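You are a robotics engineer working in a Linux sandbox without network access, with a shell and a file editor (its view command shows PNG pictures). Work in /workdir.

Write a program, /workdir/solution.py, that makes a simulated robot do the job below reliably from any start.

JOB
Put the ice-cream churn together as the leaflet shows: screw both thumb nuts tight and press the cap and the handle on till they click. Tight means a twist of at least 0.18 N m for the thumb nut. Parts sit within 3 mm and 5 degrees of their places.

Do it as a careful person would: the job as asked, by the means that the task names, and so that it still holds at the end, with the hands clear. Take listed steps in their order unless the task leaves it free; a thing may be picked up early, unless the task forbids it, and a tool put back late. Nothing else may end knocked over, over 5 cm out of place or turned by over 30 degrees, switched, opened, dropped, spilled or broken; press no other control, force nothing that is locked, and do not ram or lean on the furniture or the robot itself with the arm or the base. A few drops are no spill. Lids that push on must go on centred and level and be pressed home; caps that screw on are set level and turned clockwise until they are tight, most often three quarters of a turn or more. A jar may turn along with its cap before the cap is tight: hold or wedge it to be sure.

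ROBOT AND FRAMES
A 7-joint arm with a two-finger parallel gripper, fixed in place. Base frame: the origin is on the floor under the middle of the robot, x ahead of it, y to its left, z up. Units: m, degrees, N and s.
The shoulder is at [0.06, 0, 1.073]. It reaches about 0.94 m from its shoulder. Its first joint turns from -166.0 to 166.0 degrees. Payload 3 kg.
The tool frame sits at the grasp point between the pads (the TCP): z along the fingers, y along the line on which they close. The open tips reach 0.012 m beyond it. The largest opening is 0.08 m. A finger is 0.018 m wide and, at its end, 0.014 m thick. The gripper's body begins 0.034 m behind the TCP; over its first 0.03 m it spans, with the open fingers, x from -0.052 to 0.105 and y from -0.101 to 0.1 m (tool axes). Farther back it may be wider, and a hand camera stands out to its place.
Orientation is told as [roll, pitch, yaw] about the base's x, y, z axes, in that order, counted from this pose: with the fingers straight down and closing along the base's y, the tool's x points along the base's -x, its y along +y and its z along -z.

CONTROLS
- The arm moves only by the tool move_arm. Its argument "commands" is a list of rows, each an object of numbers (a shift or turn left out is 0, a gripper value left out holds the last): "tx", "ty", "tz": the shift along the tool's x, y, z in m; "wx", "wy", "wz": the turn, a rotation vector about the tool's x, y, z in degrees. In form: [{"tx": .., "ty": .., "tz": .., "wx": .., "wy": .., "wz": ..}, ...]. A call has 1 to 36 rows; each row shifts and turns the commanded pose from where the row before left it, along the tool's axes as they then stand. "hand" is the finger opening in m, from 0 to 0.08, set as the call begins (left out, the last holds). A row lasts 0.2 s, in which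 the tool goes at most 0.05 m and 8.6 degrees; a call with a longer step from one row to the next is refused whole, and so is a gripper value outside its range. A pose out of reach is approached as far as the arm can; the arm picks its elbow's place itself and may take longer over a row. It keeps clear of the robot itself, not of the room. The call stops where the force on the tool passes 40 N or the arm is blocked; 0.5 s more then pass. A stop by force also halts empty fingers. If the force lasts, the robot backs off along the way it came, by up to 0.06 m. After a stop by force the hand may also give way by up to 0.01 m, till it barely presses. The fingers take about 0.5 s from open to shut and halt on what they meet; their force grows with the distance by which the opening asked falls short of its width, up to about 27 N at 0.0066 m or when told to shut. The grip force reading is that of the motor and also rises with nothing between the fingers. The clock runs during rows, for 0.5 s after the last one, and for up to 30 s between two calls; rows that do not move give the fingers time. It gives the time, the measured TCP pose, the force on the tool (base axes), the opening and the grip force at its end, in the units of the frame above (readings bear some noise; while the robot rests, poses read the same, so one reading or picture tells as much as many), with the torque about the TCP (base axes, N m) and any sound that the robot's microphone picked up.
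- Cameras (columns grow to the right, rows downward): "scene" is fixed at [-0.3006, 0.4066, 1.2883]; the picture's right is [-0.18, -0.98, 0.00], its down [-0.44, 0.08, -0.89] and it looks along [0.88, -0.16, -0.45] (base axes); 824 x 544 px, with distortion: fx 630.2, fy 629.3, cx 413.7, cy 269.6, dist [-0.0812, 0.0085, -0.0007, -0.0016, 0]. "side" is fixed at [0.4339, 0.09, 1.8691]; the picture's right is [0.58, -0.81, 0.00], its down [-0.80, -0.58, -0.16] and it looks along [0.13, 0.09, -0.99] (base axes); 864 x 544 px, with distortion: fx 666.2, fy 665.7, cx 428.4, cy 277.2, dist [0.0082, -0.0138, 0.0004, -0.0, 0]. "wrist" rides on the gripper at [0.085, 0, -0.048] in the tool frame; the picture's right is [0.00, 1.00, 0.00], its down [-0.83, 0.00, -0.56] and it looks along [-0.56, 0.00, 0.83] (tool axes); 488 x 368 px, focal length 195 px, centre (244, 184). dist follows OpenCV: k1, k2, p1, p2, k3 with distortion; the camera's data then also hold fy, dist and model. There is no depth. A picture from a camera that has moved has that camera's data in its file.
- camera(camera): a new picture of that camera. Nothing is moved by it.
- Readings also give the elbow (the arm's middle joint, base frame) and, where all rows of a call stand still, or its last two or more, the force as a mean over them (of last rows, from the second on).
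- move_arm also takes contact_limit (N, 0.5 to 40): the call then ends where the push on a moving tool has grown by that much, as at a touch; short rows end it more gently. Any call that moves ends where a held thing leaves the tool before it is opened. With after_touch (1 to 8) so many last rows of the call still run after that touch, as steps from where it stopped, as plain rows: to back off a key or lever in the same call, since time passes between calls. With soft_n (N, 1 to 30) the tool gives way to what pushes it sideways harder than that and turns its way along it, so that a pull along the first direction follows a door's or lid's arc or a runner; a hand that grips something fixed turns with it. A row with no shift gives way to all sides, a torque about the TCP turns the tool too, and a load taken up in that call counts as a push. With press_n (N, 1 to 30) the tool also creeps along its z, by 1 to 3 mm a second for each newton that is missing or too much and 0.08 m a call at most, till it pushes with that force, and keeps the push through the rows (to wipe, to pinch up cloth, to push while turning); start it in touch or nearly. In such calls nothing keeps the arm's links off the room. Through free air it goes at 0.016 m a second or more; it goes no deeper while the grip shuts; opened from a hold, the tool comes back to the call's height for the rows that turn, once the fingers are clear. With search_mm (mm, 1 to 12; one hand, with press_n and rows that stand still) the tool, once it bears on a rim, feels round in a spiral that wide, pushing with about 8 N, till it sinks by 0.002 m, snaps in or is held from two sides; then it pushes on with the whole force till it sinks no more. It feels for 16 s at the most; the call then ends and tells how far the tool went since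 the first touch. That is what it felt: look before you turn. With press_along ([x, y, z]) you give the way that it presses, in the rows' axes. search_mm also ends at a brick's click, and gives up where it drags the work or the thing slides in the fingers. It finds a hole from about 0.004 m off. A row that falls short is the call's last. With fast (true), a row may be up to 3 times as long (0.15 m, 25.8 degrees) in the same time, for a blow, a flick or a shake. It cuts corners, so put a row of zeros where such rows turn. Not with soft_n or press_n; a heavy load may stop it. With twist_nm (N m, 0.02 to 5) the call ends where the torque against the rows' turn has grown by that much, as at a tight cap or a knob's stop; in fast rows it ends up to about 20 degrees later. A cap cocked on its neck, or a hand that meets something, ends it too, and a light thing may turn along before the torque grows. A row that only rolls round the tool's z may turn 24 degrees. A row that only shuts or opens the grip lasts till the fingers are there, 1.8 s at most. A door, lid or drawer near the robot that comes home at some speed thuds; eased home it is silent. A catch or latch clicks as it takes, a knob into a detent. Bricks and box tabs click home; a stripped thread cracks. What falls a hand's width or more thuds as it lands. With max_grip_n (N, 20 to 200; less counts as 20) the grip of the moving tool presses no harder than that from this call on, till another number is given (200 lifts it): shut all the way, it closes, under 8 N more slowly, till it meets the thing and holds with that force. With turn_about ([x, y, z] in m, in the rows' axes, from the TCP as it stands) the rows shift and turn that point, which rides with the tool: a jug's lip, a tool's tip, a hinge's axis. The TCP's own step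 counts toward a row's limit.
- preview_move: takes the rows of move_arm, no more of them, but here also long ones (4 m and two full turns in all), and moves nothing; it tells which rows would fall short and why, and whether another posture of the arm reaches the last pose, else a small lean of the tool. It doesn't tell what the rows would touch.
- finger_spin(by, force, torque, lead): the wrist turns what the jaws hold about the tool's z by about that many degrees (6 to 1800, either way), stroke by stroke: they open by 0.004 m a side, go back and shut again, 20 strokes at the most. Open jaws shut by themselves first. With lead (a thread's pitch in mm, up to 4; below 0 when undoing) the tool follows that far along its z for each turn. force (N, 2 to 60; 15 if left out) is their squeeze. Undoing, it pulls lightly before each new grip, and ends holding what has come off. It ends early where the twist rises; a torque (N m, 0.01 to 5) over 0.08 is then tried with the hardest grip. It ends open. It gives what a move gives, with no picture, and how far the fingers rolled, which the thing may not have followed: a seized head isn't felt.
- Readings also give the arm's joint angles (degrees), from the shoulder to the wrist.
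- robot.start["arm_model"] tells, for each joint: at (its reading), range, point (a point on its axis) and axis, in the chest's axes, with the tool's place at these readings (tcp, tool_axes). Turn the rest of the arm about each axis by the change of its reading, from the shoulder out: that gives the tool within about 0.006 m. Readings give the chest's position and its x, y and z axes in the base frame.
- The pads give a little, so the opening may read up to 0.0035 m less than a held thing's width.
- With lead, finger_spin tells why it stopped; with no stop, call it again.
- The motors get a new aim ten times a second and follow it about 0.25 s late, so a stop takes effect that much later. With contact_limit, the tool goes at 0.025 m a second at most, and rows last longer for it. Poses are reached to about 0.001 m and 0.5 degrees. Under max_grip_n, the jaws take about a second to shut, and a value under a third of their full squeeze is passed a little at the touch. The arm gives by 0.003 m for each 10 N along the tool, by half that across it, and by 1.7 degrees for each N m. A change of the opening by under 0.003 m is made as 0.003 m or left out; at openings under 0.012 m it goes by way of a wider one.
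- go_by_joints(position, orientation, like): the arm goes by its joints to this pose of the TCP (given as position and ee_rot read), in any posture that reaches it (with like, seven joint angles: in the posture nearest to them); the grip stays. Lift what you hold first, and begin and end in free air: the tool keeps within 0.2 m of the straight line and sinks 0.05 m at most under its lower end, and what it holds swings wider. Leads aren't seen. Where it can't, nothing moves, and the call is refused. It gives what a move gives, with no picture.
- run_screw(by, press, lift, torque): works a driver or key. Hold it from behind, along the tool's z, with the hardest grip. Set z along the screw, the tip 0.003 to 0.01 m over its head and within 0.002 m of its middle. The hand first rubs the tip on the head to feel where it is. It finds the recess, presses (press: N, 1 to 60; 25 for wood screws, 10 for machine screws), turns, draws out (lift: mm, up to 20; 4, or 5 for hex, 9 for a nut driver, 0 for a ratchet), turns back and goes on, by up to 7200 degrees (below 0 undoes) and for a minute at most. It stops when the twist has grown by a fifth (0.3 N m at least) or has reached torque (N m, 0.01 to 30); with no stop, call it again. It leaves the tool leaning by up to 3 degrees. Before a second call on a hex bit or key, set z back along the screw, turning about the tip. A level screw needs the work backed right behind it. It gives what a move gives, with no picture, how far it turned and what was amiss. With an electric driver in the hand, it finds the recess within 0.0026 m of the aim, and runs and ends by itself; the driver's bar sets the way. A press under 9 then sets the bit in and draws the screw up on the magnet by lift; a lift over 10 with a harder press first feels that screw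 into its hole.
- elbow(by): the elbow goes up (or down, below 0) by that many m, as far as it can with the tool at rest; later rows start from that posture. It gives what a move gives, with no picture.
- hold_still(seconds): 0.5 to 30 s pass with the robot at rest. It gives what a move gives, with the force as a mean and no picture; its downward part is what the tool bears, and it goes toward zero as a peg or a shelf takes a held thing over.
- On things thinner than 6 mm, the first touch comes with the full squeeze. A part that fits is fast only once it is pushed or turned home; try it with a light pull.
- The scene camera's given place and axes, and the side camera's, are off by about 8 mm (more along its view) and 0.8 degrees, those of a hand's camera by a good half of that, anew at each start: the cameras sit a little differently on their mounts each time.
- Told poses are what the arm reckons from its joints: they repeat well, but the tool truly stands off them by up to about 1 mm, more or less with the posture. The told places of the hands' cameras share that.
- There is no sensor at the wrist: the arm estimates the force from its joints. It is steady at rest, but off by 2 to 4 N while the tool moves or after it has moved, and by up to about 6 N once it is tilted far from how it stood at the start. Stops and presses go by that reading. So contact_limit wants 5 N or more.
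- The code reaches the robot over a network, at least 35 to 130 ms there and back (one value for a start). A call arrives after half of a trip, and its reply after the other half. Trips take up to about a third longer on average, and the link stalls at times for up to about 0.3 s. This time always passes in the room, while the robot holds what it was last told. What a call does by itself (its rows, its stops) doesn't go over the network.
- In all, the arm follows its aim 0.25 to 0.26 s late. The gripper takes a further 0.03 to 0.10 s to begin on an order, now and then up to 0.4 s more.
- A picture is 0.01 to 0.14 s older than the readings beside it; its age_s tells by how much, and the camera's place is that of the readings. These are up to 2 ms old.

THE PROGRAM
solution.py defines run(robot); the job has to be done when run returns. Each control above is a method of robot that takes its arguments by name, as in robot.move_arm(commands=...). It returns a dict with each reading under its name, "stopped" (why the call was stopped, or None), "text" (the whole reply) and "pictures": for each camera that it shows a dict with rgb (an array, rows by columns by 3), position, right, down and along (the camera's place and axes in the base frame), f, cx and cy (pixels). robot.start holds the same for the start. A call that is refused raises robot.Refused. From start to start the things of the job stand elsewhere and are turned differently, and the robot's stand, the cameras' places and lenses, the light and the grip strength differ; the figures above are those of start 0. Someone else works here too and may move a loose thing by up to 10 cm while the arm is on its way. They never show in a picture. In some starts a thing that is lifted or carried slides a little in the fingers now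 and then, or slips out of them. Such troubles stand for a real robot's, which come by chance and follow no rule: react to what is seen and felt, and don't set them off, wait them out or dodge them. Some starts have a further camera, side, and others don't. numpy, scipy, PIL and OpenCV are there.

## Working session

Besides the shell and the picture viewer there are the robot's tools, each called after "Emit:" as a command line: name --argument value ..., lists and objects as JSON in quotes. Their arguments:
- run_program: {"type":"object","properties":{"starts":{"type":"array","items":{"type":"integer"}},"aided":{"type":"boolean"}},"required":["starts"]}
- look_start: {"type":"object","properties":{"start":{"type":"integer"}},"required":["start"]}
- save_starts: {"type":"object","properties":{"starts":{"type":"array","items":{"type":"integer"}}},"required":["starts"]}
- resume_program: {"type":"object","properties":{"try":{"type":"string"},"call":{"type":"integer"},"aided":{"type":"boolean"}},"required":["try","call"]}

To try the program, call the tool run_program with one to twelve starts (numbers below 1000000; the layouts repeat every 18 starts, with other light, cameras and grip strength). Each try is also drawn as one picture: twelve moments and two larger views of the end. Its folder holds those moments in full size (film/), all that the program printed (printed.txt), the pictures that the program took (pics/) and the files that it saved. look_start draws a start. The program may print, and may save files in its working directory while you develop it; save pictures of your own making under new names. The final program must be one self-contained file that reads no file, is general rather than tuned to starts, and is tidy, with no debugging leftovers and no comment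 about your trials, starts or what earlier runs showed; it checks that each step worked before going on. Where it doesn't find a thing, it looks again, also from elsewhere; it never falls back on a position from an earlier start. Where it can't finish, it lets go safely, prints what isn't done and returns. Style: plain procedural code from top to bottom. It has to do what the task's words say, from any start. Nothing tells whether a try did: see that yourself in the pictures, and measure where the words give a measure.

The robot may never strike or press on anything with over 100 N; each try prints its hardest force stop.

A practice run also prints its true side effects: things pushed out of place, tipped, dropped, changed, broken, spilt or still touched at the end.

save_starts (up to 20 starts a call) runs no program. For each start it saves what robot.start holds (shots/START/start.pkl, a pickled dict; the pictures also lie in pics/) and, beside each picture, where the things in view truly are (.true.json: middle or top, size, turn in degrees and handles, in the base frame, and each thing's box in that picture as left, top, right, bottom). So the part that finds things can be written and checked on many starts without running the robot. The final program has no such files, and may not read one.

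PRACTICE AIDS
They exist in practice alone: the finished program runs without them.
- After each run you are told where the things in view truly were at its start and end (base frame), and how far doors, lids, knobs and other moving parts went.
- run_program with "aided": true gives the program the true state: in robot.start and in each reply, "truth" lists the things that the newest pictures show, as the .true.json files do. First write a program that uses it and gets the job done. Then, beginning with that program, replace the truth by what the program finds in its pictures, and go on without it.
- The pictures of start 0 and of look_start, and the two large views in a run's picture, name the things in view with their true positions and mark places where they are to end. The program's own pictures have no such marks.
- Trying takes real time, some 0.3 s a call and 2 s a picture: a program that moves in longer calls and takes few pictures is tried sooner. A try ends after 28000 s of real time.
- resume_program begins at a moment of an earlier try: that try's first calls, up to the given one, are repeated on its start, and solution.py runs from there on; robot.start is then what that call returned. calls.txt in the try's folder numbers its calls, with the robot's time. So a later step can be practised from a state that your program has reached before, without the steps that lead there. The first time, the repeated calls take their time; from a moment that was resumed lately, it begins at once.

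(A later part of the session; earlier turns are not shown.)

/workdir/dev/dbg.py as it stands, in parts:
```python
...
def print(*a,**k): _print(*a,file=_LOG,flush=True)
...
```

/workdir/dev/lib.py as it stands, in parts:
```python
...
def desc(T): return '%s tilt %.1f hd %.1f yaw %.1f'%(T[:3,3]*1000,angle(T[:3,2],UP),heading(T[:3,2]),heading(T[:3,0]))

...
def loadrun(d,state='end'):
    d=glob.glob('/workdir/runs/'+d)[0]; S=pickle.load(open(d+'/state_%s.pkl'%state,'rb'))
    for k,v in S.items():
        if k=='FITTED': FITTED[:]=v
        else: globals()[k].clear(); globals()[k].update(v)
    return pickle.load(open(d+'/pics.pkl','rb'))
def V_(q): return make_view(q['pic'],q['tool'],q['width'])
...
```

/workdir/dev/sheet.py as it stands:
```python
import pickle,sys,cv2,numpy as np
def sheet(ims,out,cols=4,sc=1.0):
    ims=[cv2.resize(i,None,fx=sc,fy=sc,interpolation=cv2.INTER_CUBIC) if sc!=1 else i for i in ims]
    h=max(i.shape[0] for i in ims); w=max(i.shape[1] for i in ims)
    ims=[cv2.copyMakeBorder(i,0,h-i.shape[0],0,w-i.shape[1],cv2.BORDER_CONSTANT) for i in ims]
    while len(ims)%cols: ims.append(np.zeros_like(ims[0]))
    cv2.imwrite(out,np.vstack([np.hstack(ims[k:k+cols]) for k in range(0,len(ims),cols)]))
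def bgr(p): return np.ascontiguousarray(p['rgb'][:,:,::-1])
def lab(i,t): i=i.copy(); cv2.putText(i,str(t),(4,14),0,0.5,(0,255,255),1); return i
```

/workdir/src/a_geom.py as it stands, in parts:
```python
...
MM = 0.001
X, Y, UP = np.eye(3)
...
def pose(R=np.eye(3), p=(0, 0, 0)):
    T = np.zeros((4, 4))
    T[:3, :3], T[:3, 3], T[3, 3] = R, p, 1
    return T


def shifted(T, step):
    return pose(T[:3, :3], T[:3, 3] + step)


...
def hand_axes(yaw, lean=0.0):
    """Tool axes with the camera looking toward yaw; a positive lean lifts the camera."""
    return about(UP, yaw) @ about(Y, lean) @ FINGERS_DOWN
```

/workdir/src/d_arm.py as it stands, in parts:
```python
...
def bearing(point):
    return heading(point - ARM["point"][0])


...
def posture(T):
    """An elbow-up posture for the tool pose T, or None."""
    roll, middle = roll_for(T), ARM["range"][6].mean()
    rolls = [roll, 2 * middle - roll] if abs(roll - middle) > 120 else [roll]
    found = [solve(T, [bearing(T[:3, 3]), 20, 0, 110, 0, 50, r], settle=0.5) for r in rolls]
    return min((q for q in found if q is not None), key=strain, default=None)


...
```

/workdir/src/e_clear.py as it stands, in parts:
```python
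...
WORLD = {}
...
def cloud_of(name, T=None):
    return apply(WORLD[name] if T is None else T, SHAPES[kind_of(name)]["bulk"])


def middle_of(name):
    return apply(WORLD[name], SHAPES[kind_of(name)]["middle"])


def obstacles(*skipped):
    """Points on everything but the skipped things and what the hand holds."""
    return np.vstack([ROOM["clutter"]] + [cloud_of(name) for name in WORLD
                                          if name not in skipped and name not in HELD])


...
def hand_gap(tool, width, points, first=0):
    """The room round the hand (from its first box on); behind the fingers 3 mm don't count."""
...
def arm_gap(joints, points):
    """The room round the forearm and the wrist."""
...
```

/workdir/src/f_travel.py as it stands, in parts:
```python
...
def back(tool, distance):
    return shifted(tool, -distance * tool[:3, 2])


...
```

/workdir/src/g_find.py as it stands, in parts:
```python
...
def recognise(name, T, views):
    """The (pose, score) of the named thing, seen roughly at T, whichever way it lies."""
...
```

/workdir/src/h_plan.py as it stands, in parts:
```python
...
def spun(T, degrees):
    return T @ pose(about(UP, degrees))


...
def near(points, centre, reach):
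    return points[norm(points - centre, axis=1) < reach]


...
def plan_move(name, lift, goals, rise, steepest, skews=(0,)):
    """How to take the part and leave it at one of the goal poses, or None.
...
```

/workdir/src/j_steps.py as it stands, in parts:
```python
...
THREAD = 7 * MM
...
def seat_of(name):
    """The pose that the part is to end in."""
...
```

```bash
cd /workdir && cat dev/pv.py; ls runs/025_start39 runs/027_start0 runs/028_start45 | head -60; ls shots; cd dev; python3 -c "
from lib import *
P=loadrun('025_start39','bridge')
for i in range(125,len(P)): print(i,desc(P[i]['tool']),list(P[i]['held']))
print([t for t in P[133]['truth'] if t['name']=='thumb nut'])
"
```

```text
# pv.py run idx... : show the program's own pictures with the believed poses drawn in
from lib import *
import glob
run=glob.glob('/workdir/runs/%s*'%sys.argv[1])[0]
P=pickle.load(open(run+'/pics.pkl','rb')); print(len(P))
plain='-p' in sys.argv; idx=[int(a) for a in sys.argv[2:] if a!='-p'] or range(len(P))
ims=[]
for i in idx:
    q=P[i]; MOUNT['error']=q['mount']; v=make_view(q['pic'],q['tool'],q['width'])
    W=dict(q['world']); W.update({k:q['tool']@g for k,g in q['held'].items()})
    items=[(kind_of(k),T) for k,T in W.items()]
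    ims.append(lab(draw([] if plain else items,v,others=items,whole=2 if len(idx)<=4 else 1),i))
sheet(ims,'/workdir/v/t.png',2 if len(idx)<=4 else 4)
runs/025_start39:
calls.txt
film
film.png
log.txt
pics
pics.pkl
printed.txt
solution.py
state_bridge.pkl
state_can.pkl
state_dasher.pkl
state_end.pkl
state_lid.pkl
state_survey.pkl

runs/027_start0:
calls.txt
film
film.png
log.txt
pics
pics.pkl
printed.txt
solution.py
state_end.pkl

runs/028_start45:
calls.txt
film
film.png
log.txt
pics
pics.pkl
printed.txt
solution.py
state_end.pkl
0
1
10
11
12
13
14
15
16
17
2
3
4
5
6
7
8
9
125 [630. 251. 968.] tilt 179.7 hd -140.6 yaw 129.4 ['bridge']
126 [ 575.3  259.7 1037.5] tilt 165.0 hd 30.1 yaw -149.9 []
127 [ 625.9  246.3 1037.3] tilt 165.1 hd 119.6 yaw -60.0 []
128 [ 639.3  297.1 1036.8] tilt 164.8 hd -149.4 yaw 29.8 []
129 [891.5 151.5 892.4] tilt 164.9 hd -0.4 yaw 0.0 []
130 [891.3 151.2 892.4] tilt 165.4 hd -1.1 yaw -179.9 []
131 [896.3 132.6 891.8] tilt 164.9 hd 30.2 yaw -150.2 []
132 [896.  131.1 893. ] tilt 165.1 hd 29.2 yaw -149.6 []
133 [890.9 151.1 892.4] tilt 165.0 hd 0.7 yaw 0.3 []
134 [890.6 151.4 893.4] tilt 165.3 hd 0.7 yaw 179.9 []
135 [ 608.2  278.3 1018.4] tilt 179.7 hd 161.3 yaw 179.7 []
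136 [ 649.9  302.6 1010.9] tilt 165.0 hd -150.1 yaw 29.9 []
137 [ 631.9  236.1 1012.2] tilt 165.0 hd 120.4 yaw -60.0 []
138 [891.  151.  893.1] tilt 164.7 hd -0.7 yaw -0.3 []
139 [890.5 150.4 892.2] tilt 165.1 hd -1.0 yaw -179.8 []
140 [896.6 131.4 893.1] tilt 164.7 hd 29.9 yaw -149.7 []
141 [ 607.7  278.3 1018. ] tilt 179.6 hd -136.0 yaw -150.0 []
142 [ 655.4  278.2 1012.1] tilt 165.1 hd 179.6 yaw 0.0 []
143 [ 583.   320.4 1012.2] tilt 165.2 hd -60.6 yaw 119.8 []
144 [890.5 151.3 891.7] tilt 165.0 hd 0.0 yaw 180.0 []
145 [891. 151. 893.] tilt 165.1 hd -0.5 yaw -0.1 []
146 [896.6 131.9 892.9] tilt 164.9 hd 29.8 yaw -149.8 []
147 [ 607.4  278.6 1017.8] tilt 179.6 hd 153.7 yaw -150.0 []
148 [ 656.1  278.1 1012.5] tilt 164.9 hd 179.5 yaw -0.1 []
149 [ 582.9  320.4 1011.8] tilt 164.9 hd -60.7 yaw 119.7 []
150 [891.4 151.5 892.1] tilt 165.0 hd -0.0 yaw 179.6 []
151 [891.4 151.3 892.9] tilt 165.1 hd -0.4 yaw -0.4 []
152 [895.9 131.6 892.8] tilt 165.1 hd 29.0 yaw -149.8 []
153 [ 607.   277.7 1018.2] tilt 179.9 hd 30.0 yaw -150.0 []
154 [ 656.3  278.7 1011.1] tilt 165.0 hd 179.9 yaw -0.1 []
155 [ 582.2  320.2 1012.2] tilt 165.1 hd -60.5 yaw 119.9 []
156 [890.8 151.  892.2] tilt 165.0 hd 0.0 yaw 180.0 []
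157 [890.5 150.5 892.9] tilt 165.0 hd -0.3 yaw 0.1 []
158 [895.8 131.7 893.2] tilt 165.1 hd 31.1 yaw -150.1 []
159 [ 607.2  278.3 1018.4] tilt 179.9 hd 164.7 yaw -150.3 []
160 [ 655.9  278.5 1011.9] tilt 165.0 hd -179.7 yaw -0.1 []
161 [ 582.4  320.7 1012.1] tilt 165.1 hd -60.3 yaw 120.1 []
162 [890.8 151.1 893.5] tilt 165.0 hd 1.5 yaw -179.7 []
163 [890.6 151.  893.4] tilt 164.8 hd 0.3 yaw -0.1 []
164 [896.2 132.6 892.3] tilt 165.3 hd 29.3 yaw -149.9 []
165 [ 606.9  278.6 1018.4] tilt 179.7 hd -131.4 yaw -149.8 []
166 [ 655.9  277.7 1011.8] tilt 165.0 hd -179.8 yaw -0.2 []
167 [ 582.4  320.9 1011.2] tilt 164.8 hd -60.0 yaw 120.0 []
168 [890.6 151.8 893. ] tilt 165.0 hd 1.2 yaw 180.0 []
169 [890.4 151.7 892.6] tilt 164.9 hd -1.0 yaw -0.2 []
170 [895.7 132.1 892.5] tilt 164.9 hd 31.0 yaw -150.2 []
171 [ 606.9  278.6 1018.4] tilt 179.9 hd 120.0 yaw -150.0 []
172 [ 656.5  277.4 1011.1] tilt 165.0 hd 179.8 yaw -0.2 []
173 [ 582.8  320.7 1011.6] tilt 165.1 hd -60.3 yaw 120.1 []
174 [891.1 151.3 892.7] tilt 165.0 hd 0.0 yaw 180.0 []
175 [891.  150.8 892.2] tilt 165.1 hd -1.5 yaw -0.3 []
176 [895.9 131.7 892.8] tilt 165.0 hd 29.7 yaw -149.9 []
177 [ 607.2  278.6 1018.1] tilt 179.9 hd -150.0 yaw -150.0 []
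178 [ 655.9  278.4 1011.8] tilt 164.9 hd 179.8 yaw -0.2 []
179 [ 582.5  320.1 1011.3] tilt 165.0 hd -60.4 yaw 120.0 []
180 [890.9 151.2 893.2] tilt 165.0 hd 0.4 yaw 180.0 []
181 [891.3 151.6 892.3] tilt 165.0 hd -0.5 yaw -0.1 []
182 [896.3 131.1 892.1] tilt 165.1 hd 30.1 yaw -149.9 []
183 [ 607.2  278.2 1018.2] tilt 179.7 hd 138.3 yaw -150.1 []
184 [ 655.5  277.8 1011.2] tilt 164.8 hd 179.1 yaw -0.1 []
185 [ 583.1  320.4 1011.9] tilt 165.1 hd -59.6 yaw 120.0 []
186 [891.1 150.7 892.7] tilt 165.0 hd 0.2 yaw -179.8 []
187 [891.1 150.9 892.3] tilt 164.7 hd 0.8 yaw 0.0 []
188 [896.5 131.8 892.5] tilt 165.2 hd 29.0 yaw -150.2 []
189 [ 606.7  278.4 1018.5] tilt 179.8 hd 146.9 yaw -149.7 []
190 [ 656.   278.2 1011.9] tilt 164.9 hd 179.9 yaw -0.1 []
191 [ 582.   321.1 1011.9] tilt 164.8 hd -61.0 yaw 120.1 []
192 [890.7 151.2 892.1] tilt 164.9 hd 0.3 yaw 179.9 []
193 [890.7 151.4 892.2] tilt 165.1 hd 0.0 yaw 0.0 []
194 [896.2 131.9 892.3] tilt 165.1 hd 29.6 yaw -150.0 []
195 [ 606.9  278.6 1018.1] tilt 180.0 hd 0.0 yaw -150.0 []
196 [ 656.3  278.1 1011.5] tilt 165.0 hd -179.6 yaw 0.0 []
197 [ 582.7  321.3 1011. ] tilt 165.1 hd -59.8 yaw 120.2 []
[{'name': 'thumb nut', 'centre': [0.929, 0.153, 0.748], 'size': [0.028, 0.028, 0.016], 'yaw': -167.0, 'tilt': 0, 'foot_top_z': [0.74, 0.756]}, {'name': 'thumb nut', 'centre': [0.83, -0.066, 0.753], 'size': [0.028, 0.028, 0.016], 'yaw': 51.0, 'tilt': 54, 'foot_top_z': [0.734, 0.771]}]
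```

```bash
cd /workdir/dev && python3 pv.py 025_start39 129 130 131 -p; cat ../shots/3/pics/*scene*.true.json | head -c 1500; ls ../shots/3/pics
```

```text
198
{"time_s": 0.0, "things": [{"name": "churn tub", "centre": [0.607, 0.279, 0.829], "size": [0.22, 0.174, 0.178], "yaw": -50.0, "tilt": 0, "foot_top_z": [0.74, 0.918], "box": [321, 246, 443, 404]}, {"name": "churn can", "centre": [0.506, 0.15, 0.796], "size": [0.096, 0.096, 0.112], "yaw": -133.0, "tilt": 0, "foot_top_z": [0.74, 0.852], "box": [455, 311, 529, 414]}, {"name": "churn dasher", "centre": [0.394, 0.556, 0.843], "size": [0.085, 0.012, 0.185], "yaw": -39.0, "tilt": 0, "foot_top_z": [0.75, 0.935], "box": [143, 337, 209, 499]}, {"name": "can lid", "centre": [0.525, 0.541, 0.762], "size": [0.105, 0.105, 0.029], "yaw": -33.0, "tilt": 8, "foot_top_z": [0.738, 0.785], "box": [160, 401, 243, 450]}, {"name": "churn bridge", "centre": [0.793, 0.206, 0.756], "size": [0.226, 0.038, 0.012], "yaw": -122.0, "tilt": 0, "foot_top_z": [0.75, 0.762], "box": [442, 311, 465, 328]}, {"name": "white bush", "centre": [0.849, 0.035, 0.76], "size": [0.028, 0.028, 0.021], "yaw": -45.0, "tilt": 0, "foot_top_z": [0.75, 0.771], "box": [472, 282, 487, 297]}, {"name": "red crank", "centre": [0.82, 0.101, 0.765], "size": [0.083, 0.024, 0.03], "yaw": 4.0, "tilt": 0, "foot_top_z": [0.75, 0.78], "box": [439, 283, 467, 313]}, {"name": "thumb nut", "centre": [0.929, 0.153, 0.748], "size": [0.028, 0.028, 0.016], "yaw": -167.0, "tilt": 0, "foot_top_z": [0.74, 0.756], "box": [401, 282, 409, 288]}, {"name": "thumb nut", "centre": [0.83, -0.066, 0.753], "size": [0.028, 0.028, 0.016], "yaw": 51.0, "tilt": 54, "000_scene.json
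000_scene.png
000_scene.true.json
000_side.json
000_side.png
000_side.true.json
000_wrist.json
000_wrist.png
000_wrist.true.json
```

View /workdir/v/t.png

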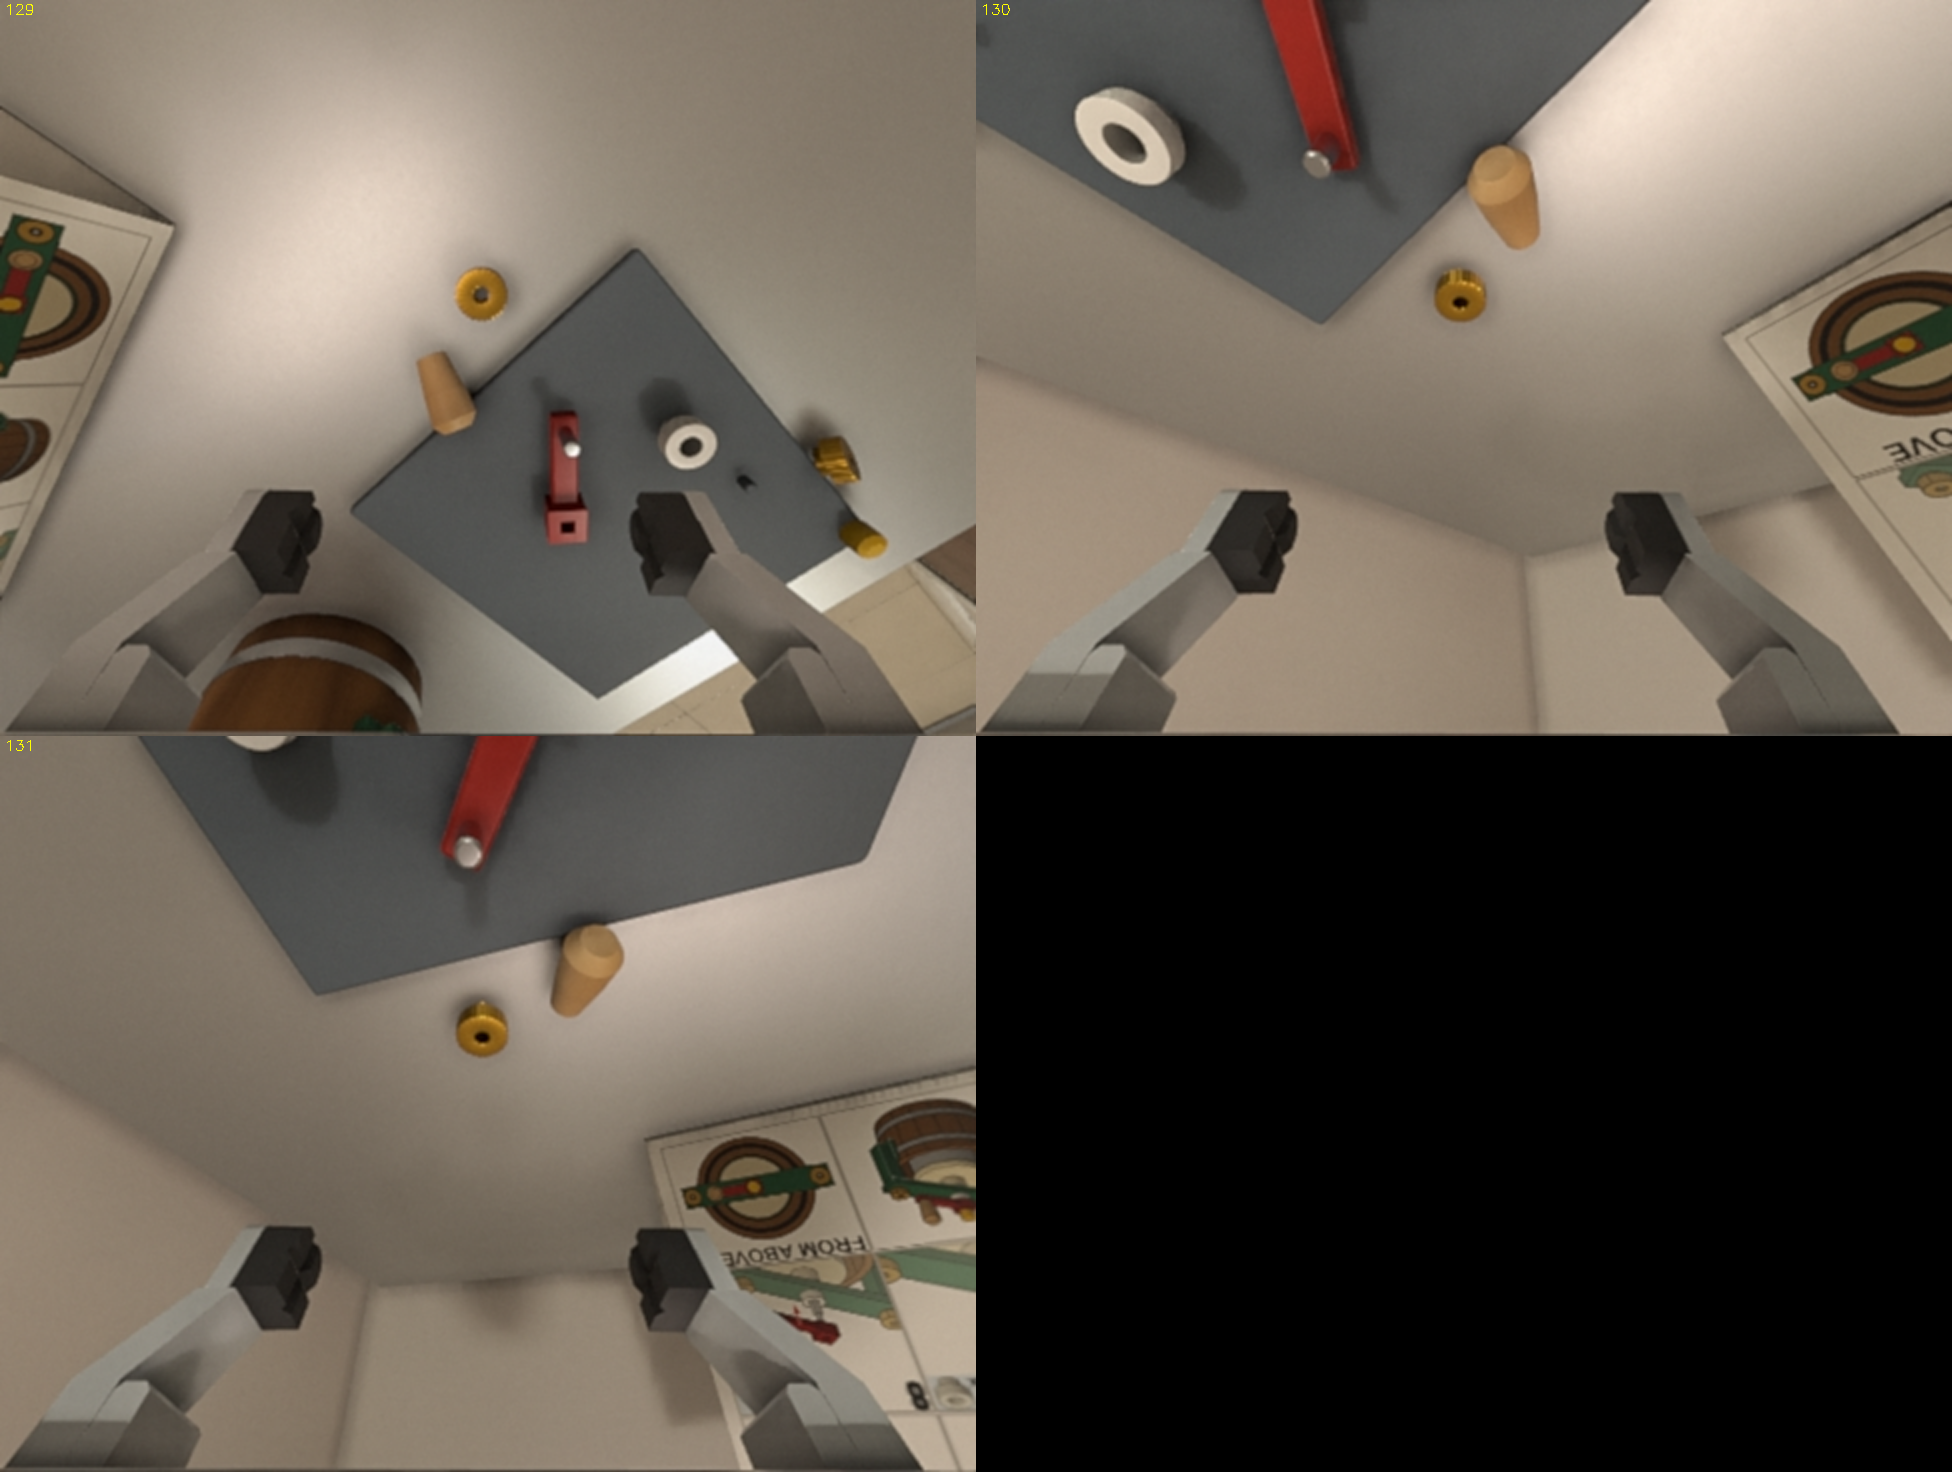

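```bash
cd /workdir/dev && cat > t_dbg.py <<'E'
from lib import *
P=loadrun('025_start39','bridge'); q=P[133]; WORLD.update(q['world']); name='nut 1'
T,s=recognise(name,WORLD[name],[V_(P[i]) for i in (129,130,131)]); print(s,desc(T)); WORLD[name]=T
for gone in ('handle','crank','bush'):
    del WORLD[gone]
    t=time.time(); seat=shifted(seat_of(name),THREAD*UP)
    p=plan_move(name,.04,[spun(seat,s) for s in range(0,360,30)],.02,50)
    print(gone,p and (desc(p['take']),p['cost'],posture(p['take'])),time.time()-t)
    m=middle_of(name)
    far=obstacles(name); pts=near(far,WORLD[name][:3,3],.33); wp=np.vstack([pts,cloud_of(name)])
    b=bearing(m)
    for lean in (35,40,45,50):
        o=[]
        for dy in (-30,-20,-10,0,10,20,25,30,40):
            t=pose(hand_axes(b+dy+180,lean),m+2.7*MM*UP)@pose(p=[0.003,0,-0.009])
            j=posture(t); o.append('%3.0f/%-18s'%(hand_gap(t,.034,pts)*1000,'--' if j is None else '%.0f,%.0f,%.0f,%.0f:%.0f'%(j[3],j[4],j[5],j[6],arm_gap(j,far)*1000)))
        print(lean,*o)
E
python3 t_dbg.py
```

```text
0.47514674724542594 [928.92 150.99 741.23] tilt 1.7 hd 27.8 yaw 170.7
handle None 17.133393049240112
35   3/--                   5/28,-22,32,-143:-42   5/38,-13,24,-159:-43   2/40,-0,21,-180:-51    0/38,13,24,-201:-35    2/--                   2/--                   1/--                  -1/--                
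40  -1/26,-33,33,-123:-37   3/39,-33,22,-132:-24   5/44,-19,15,-152:-26   1/46,-0,12,-180:-42   -3/45,9,14,-203:-43    -3/--                  -3/--                  -3/--                  -3/--                
45  -3/36,-50,28,-109:-23  -2/42,-44,17,-120:-10  -0/46,-24,8,-145:-17   -1/48,-0,4,-180:-35    -3/48,3,6,-203:-43     -3/--                  -3/39,51,22,113:7      -3/36,51,28,109:18     -3/--                
50  -5/38,-62,25,-97:-11   -5/42,-55,13,-107:9    -5/48,-19,1,-140:-12   -5/49,0,-2,-180:-35    -5/49,-4,-0,-203:-29   -5/41,63,15,105:5      -5/40,64,20,100:19     -5/38,63,26,97:29      -5/--                
crank None 19.035794496536255
35   5/--                   5/28,-22,32,-143:-42   5/38,-13,24,-159:-43   5/40,-0,21,-180:-51    5/38,13,24,-201:-35    5/--                   5/--                   5/--                   5/--                
40   5/26,-33,33,-123:-37   5/39,-33,22,-132:-24   5/44,-19,15,-152:-26   5/46,-0,12,-180:-42    5/45,9,14,-203:-43     5/--                   5/--                   5/--                   5/--                
45   2/36,-50,28,-109:-23   2/42,-44,17,-120:-10   2/46,-24,8,-145:-17    2/48,-0,4,-180:-35     2/48,3,6,-203:-43      2/--                   2/39,51,22,113:7       2/36,51,28,109:18      2/--                
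50  -5/38,-62,25,-97:-11   -5/42,-55,13,-107:9    -5/48,-19,1,-140:-12   -5/49,0,-2,-180:-35    -5/49,-4,-0,-203:-29   -5/41,63,15,105:5      -5/40,64,20,100:19     -5/38,63,26,97:29      -5/--                
bush None 18.14008402824402
35   5/--                   5/28,-22,32,-143:-42   5/38,-13,24,-159:-43   5/40,-0,21,-180:-51    5/38,13,24,-201:-35    5/--                   5/--                   5/--                   5/--                
40   5/26,-33,33,-123:-37   5/39,-33,22,-132:-24   5/44,-19,15,-152:-26   5/46,-0,12,-180:-42    5/45,9,14,-203:-43     5/--                   5/--                   5/--                   5/--                
45   2/36,-50,28,-109:-23   2/42,-44,17,-120:-10   2/46,-24,8,-145:-17    2/48,-0,4,-180:-35     2/48,3,6,-203:-43      2/--                   2/39,51,22,113:7       2/36,51,28,109:18      2/--                
50  -5/38,-62,25,-97:-11   -5/42,-55,13,-107:9    -5/48,-19,1,-140:-12   -5/49,0,-2,-180:-35    -5/49,-4,-0,-203:-29   -5/41,63,15,105:5      -5/40,64,20,100:19     -5/38,63,26,97:29      -5/--                
```

```bash
cd /workdir/dev && cat > t_dbg.py <<'E'
from lib import *
P=loadrun('025_start39','bridge'); q=P[133]; WORLD.update(q['world']); name='nut 1'
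T,s=recognise(name,WORLD[name],[V_(P[i]) for i in (129,130,131)]); WORLD[name]=T
for gone in ('handle','crank'): del WORLD[gone]
m=middle_of(name)
far=obstacles(name); pts=near(far,WORLD[name][:3,3],.33); wp=np.vstack([pts,cloud_of(name)])
b=bearing(m)
def f(t):
    j=posture(t); return '%-20s'%('--' if j is None else '%.0f,%.0f,%.0f,%.0f,%.0f:%.0f'%(j[2],j[3],j[4],j[5],j[6],arm_gap(j,far)*1000))
for lean,dys in ((40,(-25,-20,20,25,30)),(45,(-25,-20,20,25,30,35)),(47.5,(-25,-20,20,25,30,35))):
    for dy in dys:
        t=pose(hand_axes(b+dy+180,lean),m+2.7*MM*UP)@pose(p=[0.006,0,-0.009])
        print(lean,dy,'%.1f'%(hand_gap(t,.034,pts)*1000),f(t),f(shifted(t,.04*UP)),f(back(t,.05)))
E
python3 t_dbg.py
```

```text
40 -25 6.8 -1,33,-35,28,-127:-32 -1,45,-37,26,-124:-32 -3,62,-46,20,-113:-34
40 -20 6.8 -1,37,-32,23,-133:-27 -2,48,-33,21,-132:-29 -5,64,-41,15,-121:-29
40 20 6.8 --                   32,49,-21,20,-203:9  30,66,-19,11,-203:2 
40 25 6.8 --                   --                   1,61,49,21,112:44   
40 30 6.8 --                   --                   1,59,50,25,107:58   
45 -25 3.9 -2,38,-47,22,-115:-14 -2,48,-49,21,-113:-17 -5,63,-60,17,-99:-14
45 -20 3.9 -3,41,-43,17,-121:-10 -4,50,-44,16,-120:-12 -11,65,-50,10,-107:-4
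45 20 3.9 --                   37,52,-26,13,-203:2  2,64,64,14,102:21   
45 25 3.9 --                   1,48,51,22,112:39    2,63,64,19,98:37    
45 30 3.9 1,34,50,28,110:17    1,46,52,27,108:50    1,61,63,24,94:54    
45 35 3.9 14,26,31,33,112:19   1,42,52,32,104:59    1,58,62,29,92:70    
47.5 -25 0.7 -3,39,-54,21,-108:-8 -3,49,-55,20,-107:-7 -7,63,-66,16,-91:-3 
47.5 -20 0.7 -5,41,-49,15,-115:-2 -5,51,-50,14,-113:-1 -19,67,-48,5,-103:3 
47.5 20 0.7 0,41,55,17,113:-2    1,50,56,16,111:25    2,63,73,13,93:21    
47.5 25 0.7 1,39,56,21,108:12    1,49,58,21,106:38    2,63,72,18,90:37    
47.5 30 0.7 1,36,56,27,104:22    1,47,58,26,102:52    1,61,70,23,88:53    
47.5 35 0.7 0,29,54,33,104:28    1,44,58,31,99:65     1,59,68,29,87:70    
```

```bash
cd /workdir && grep -h -E "lowered|pressed|off seat|crank askew|spun" runs/024_start25/log.txt | cut -c1-150 | head -50; grep -h -E "survey  (leaflet|wide|narrow|dasher)" runs/025_start36/log.txt | cut -c1-150
```

```text
[111 c144 p18]   off seat  can [ -97.5 -182.   -13.7] 0.11 62.37
[162 c145 p22]   lowered  [0. 0. 0.] [0.3 0.4 0.3] F[-0.7, 0.0, 4.2] w2.9  
[182 c146 p26]   off seat  can [-0.1  0.3  0.2] 0.09 -6.13
[201 c148 p29]   off seat  dasher [-217.1  236.2   -7.9] 0.13 5.70
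[255 c148 p33]   lowered  [0. 0. 0.] [-0.1  0.4  0.2] F[-0.2, 0.1, 2.4] w7.6 stopped in row 15: the force on the tool changed by as much as was ask 
[278 c150 p37]   off seat  dasher [-0.3  0.3  0.1] 0.21 0.28
[299 c153 p40]   off seat  lid [-300.6   26.3 -107.9] 0.06 -37.41
[355 c162 p44]   lowered  [0. 0. 0.] [-0.  -0.2  0.1] F[1.7, -1.9, 1.2] w30.9 stopped in row 27: the force on the tool changed by as much as was ask 
[375 c164 p48]   off seat  lid [-0.6 -0.6 -0.4] 0.12 36.96
[394 c165 p51]   off seat  bridge [ 283.2 -152.4 -144.8] 4.05 74.98
[439 c166 p55]   lowered  [0. 0. 0.] [-0.2 -0.3  0.1] F[0.1, -0.2, -1.1] w37.7 stopped in row 28: the force on the tool changed by as much as was ask 
[459 c168 p59]   off seat  bridge [-0.5 -0.1  0.1] 0.54 0.11
[476 c170 p62]   off seat  nut 1 [ 145.8   -8.2 -163.5] 1.32 -62.85
[508 c173 p66]   off seat  nut 1 [ 145.8   -8.2 -163.4] 1.13 86.62
[542 c174 p70]   lowered  [0. 0. 0.] [0.1 0.4 1. ] F[-0.6, 0.3, 0.6] w27.2 stopped in row 23: the force on the tool changed by as much as was ask 
[563 c175 p74]   off seat  nut 1 [0.2 0.1 7.6] 0.39 -32.84
[623 c175 p74]   spun  720.00 [ 0.8 -0.2 20.1] F[0.8, -0.8, 1.8] w41.9  ['fingers rolled: 720.0', 'strokes: 6']
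[676 c175 p74]   spun  720.00 [ 0.3 -0.6 19.2] F[-0.4, -0.4, 0.7] w41.4  ['fingers rolled: 720.0', 'strokes: 6']
[729 c175 p74]   spun  720.00 [ 0.4 -0.9 17.2] F[-0.3, -0.6, 1.1] w41.4  ['fingers rolled: 720.0', 'strokes: 6']
[742 c175 p74]   spun  11.00 [ 0.3 -0.9 17.1] F[0.2, 0.2, 0.9] w41.4 the twist at the wrist rose to the torque asked for ['fingers rolled: 11.0', 'str
[759 c176 p77]   off seat  nut 1 [ 0.2 -0.   0.1] 0.59 10.99
[776 c178 p80]   off seat  nut 2 [ 181.3 -208.3 -154. ] 0.44 42.18
[816 c180 p84]   lowered  [0. 0. 0.] [ 0.  -0.1  0.3] F[0.1, 0.0, 1.8] w26.5 stopped in row 24: the force on the tool changed by as much as was ask 
[834 c180 p88]   off seat  nut 2 [0.  0.3 7.6] 0.55 29.96
[896 c181 p88]   spun  720.00 [ 0.8  0.5 20.1] F[0.4, -0.4, 1.9] w42.0  ['fingers rolled: 720.0', 'strokes: 6']
[948 c181 p88]   spun  720.00 [ 1.2  1.8 18.7] F[-0.1, -1.2, 1.0] w42.6  ['fingers rolled: 720.0', 'strokes: 6']
[1002 c181 p88]   spun  720.00 [ 1.6  2.  16.9] F[-0.4, 0.0, 2.1] w41.4  ['fingers rolled: 720.0', 'strokes: 6']
[1015 c181 p88]   spun  2.00 [ 1.7  2.  16.8] F[0.0, -0.4, 0.9] w41.4 the twist at the wrist rose to the torque asked for ['fingers rolled: 2.0', 'str
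[1032 c182 p91]   off seat  nut 2 [-0.   0.1  0.3] 1.21 -4.66
[1052 c183 p94]   off seat  bush [ 215.6 -289.1 -143. ] 0.16 102.02
[1097 c185 p98]   lowered  [0. 0. 0.] [-0.1  0.6  0.8] F[-0.8, -0.4, 1.4] w26.7 stopped in row 27: the force on the tool changed by as much as was ask
[1115 c187 p102]   off seat  bush [-0.2  0.1  0.7] 0.42 2.17
[1136 c189 p105]   off seat  crank [   5.6 -229.9 -164.9] 0.29 100.41
[1175 c190 p109]   lowered  [0. 0. 0.] [ 0.3 -0.4 -0.1] F[-1.4, -1.4, 4.5] w23.7  
[1198 c192 p113]   off seat  crank [ 0.9 -2.  -0.8] 3.43 0.20
[1219 c193 p116]   off seat  cap [ 202.5 -397.4 -193.3] 0.56 39.77
[1251 c193 p120]   lowered  [0. 0. 0.] [0.4 0.8 1.9] F[-0.3, -1.3, 1.5] w18.3 stopped in row 24: the force on the tool changed by as much as was ask 
[1268 c194 p124]   off seat  cap [-0.2  0.4  2.3] 1.50 -74.69
[1277 c195 p124]   pressed  10 [ 0.9  0.3 -3.2] F[0.1, -0.7, 9.6] w0.0  
[1280 c195 p124]   pressed  15 [ 1.5  0.9 -4.1] F[-0.2, -0.5, 14.8] w0.0  ['heard: snap']
[1298 c196 p127]   off seat  cap [-0.1 -0.2  0.9] 0.64 -19.03
[1313 c197 p130]   off seat  handle [  95.3 -314.2 -181.5] 83.33 61.18
[1347 c198 p134]   lowered  [0. 0. 0.] [0.7 0.7 0.3] F[-2.4, 0.8, 6.8] w24.4  
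[1367 c199 p138]   off seat  handle [0.5 0.4 1.9] 0.28 -14.16
[1376 c199 p138]   pressed  10 [ 0.3  0.3 -4.7] F[-0.7, -0.6, 9.6] w0.0  
[1379 c199 p138]   pressed  15 [ 1.3 -0.2 -6.2] F[-0.8, -1.7, 14.4] w0.0  ['heard: snap']
[1398 c200 p141]   off seat  handle [0.6 0.9 0.8] 0.40 -89.32
```

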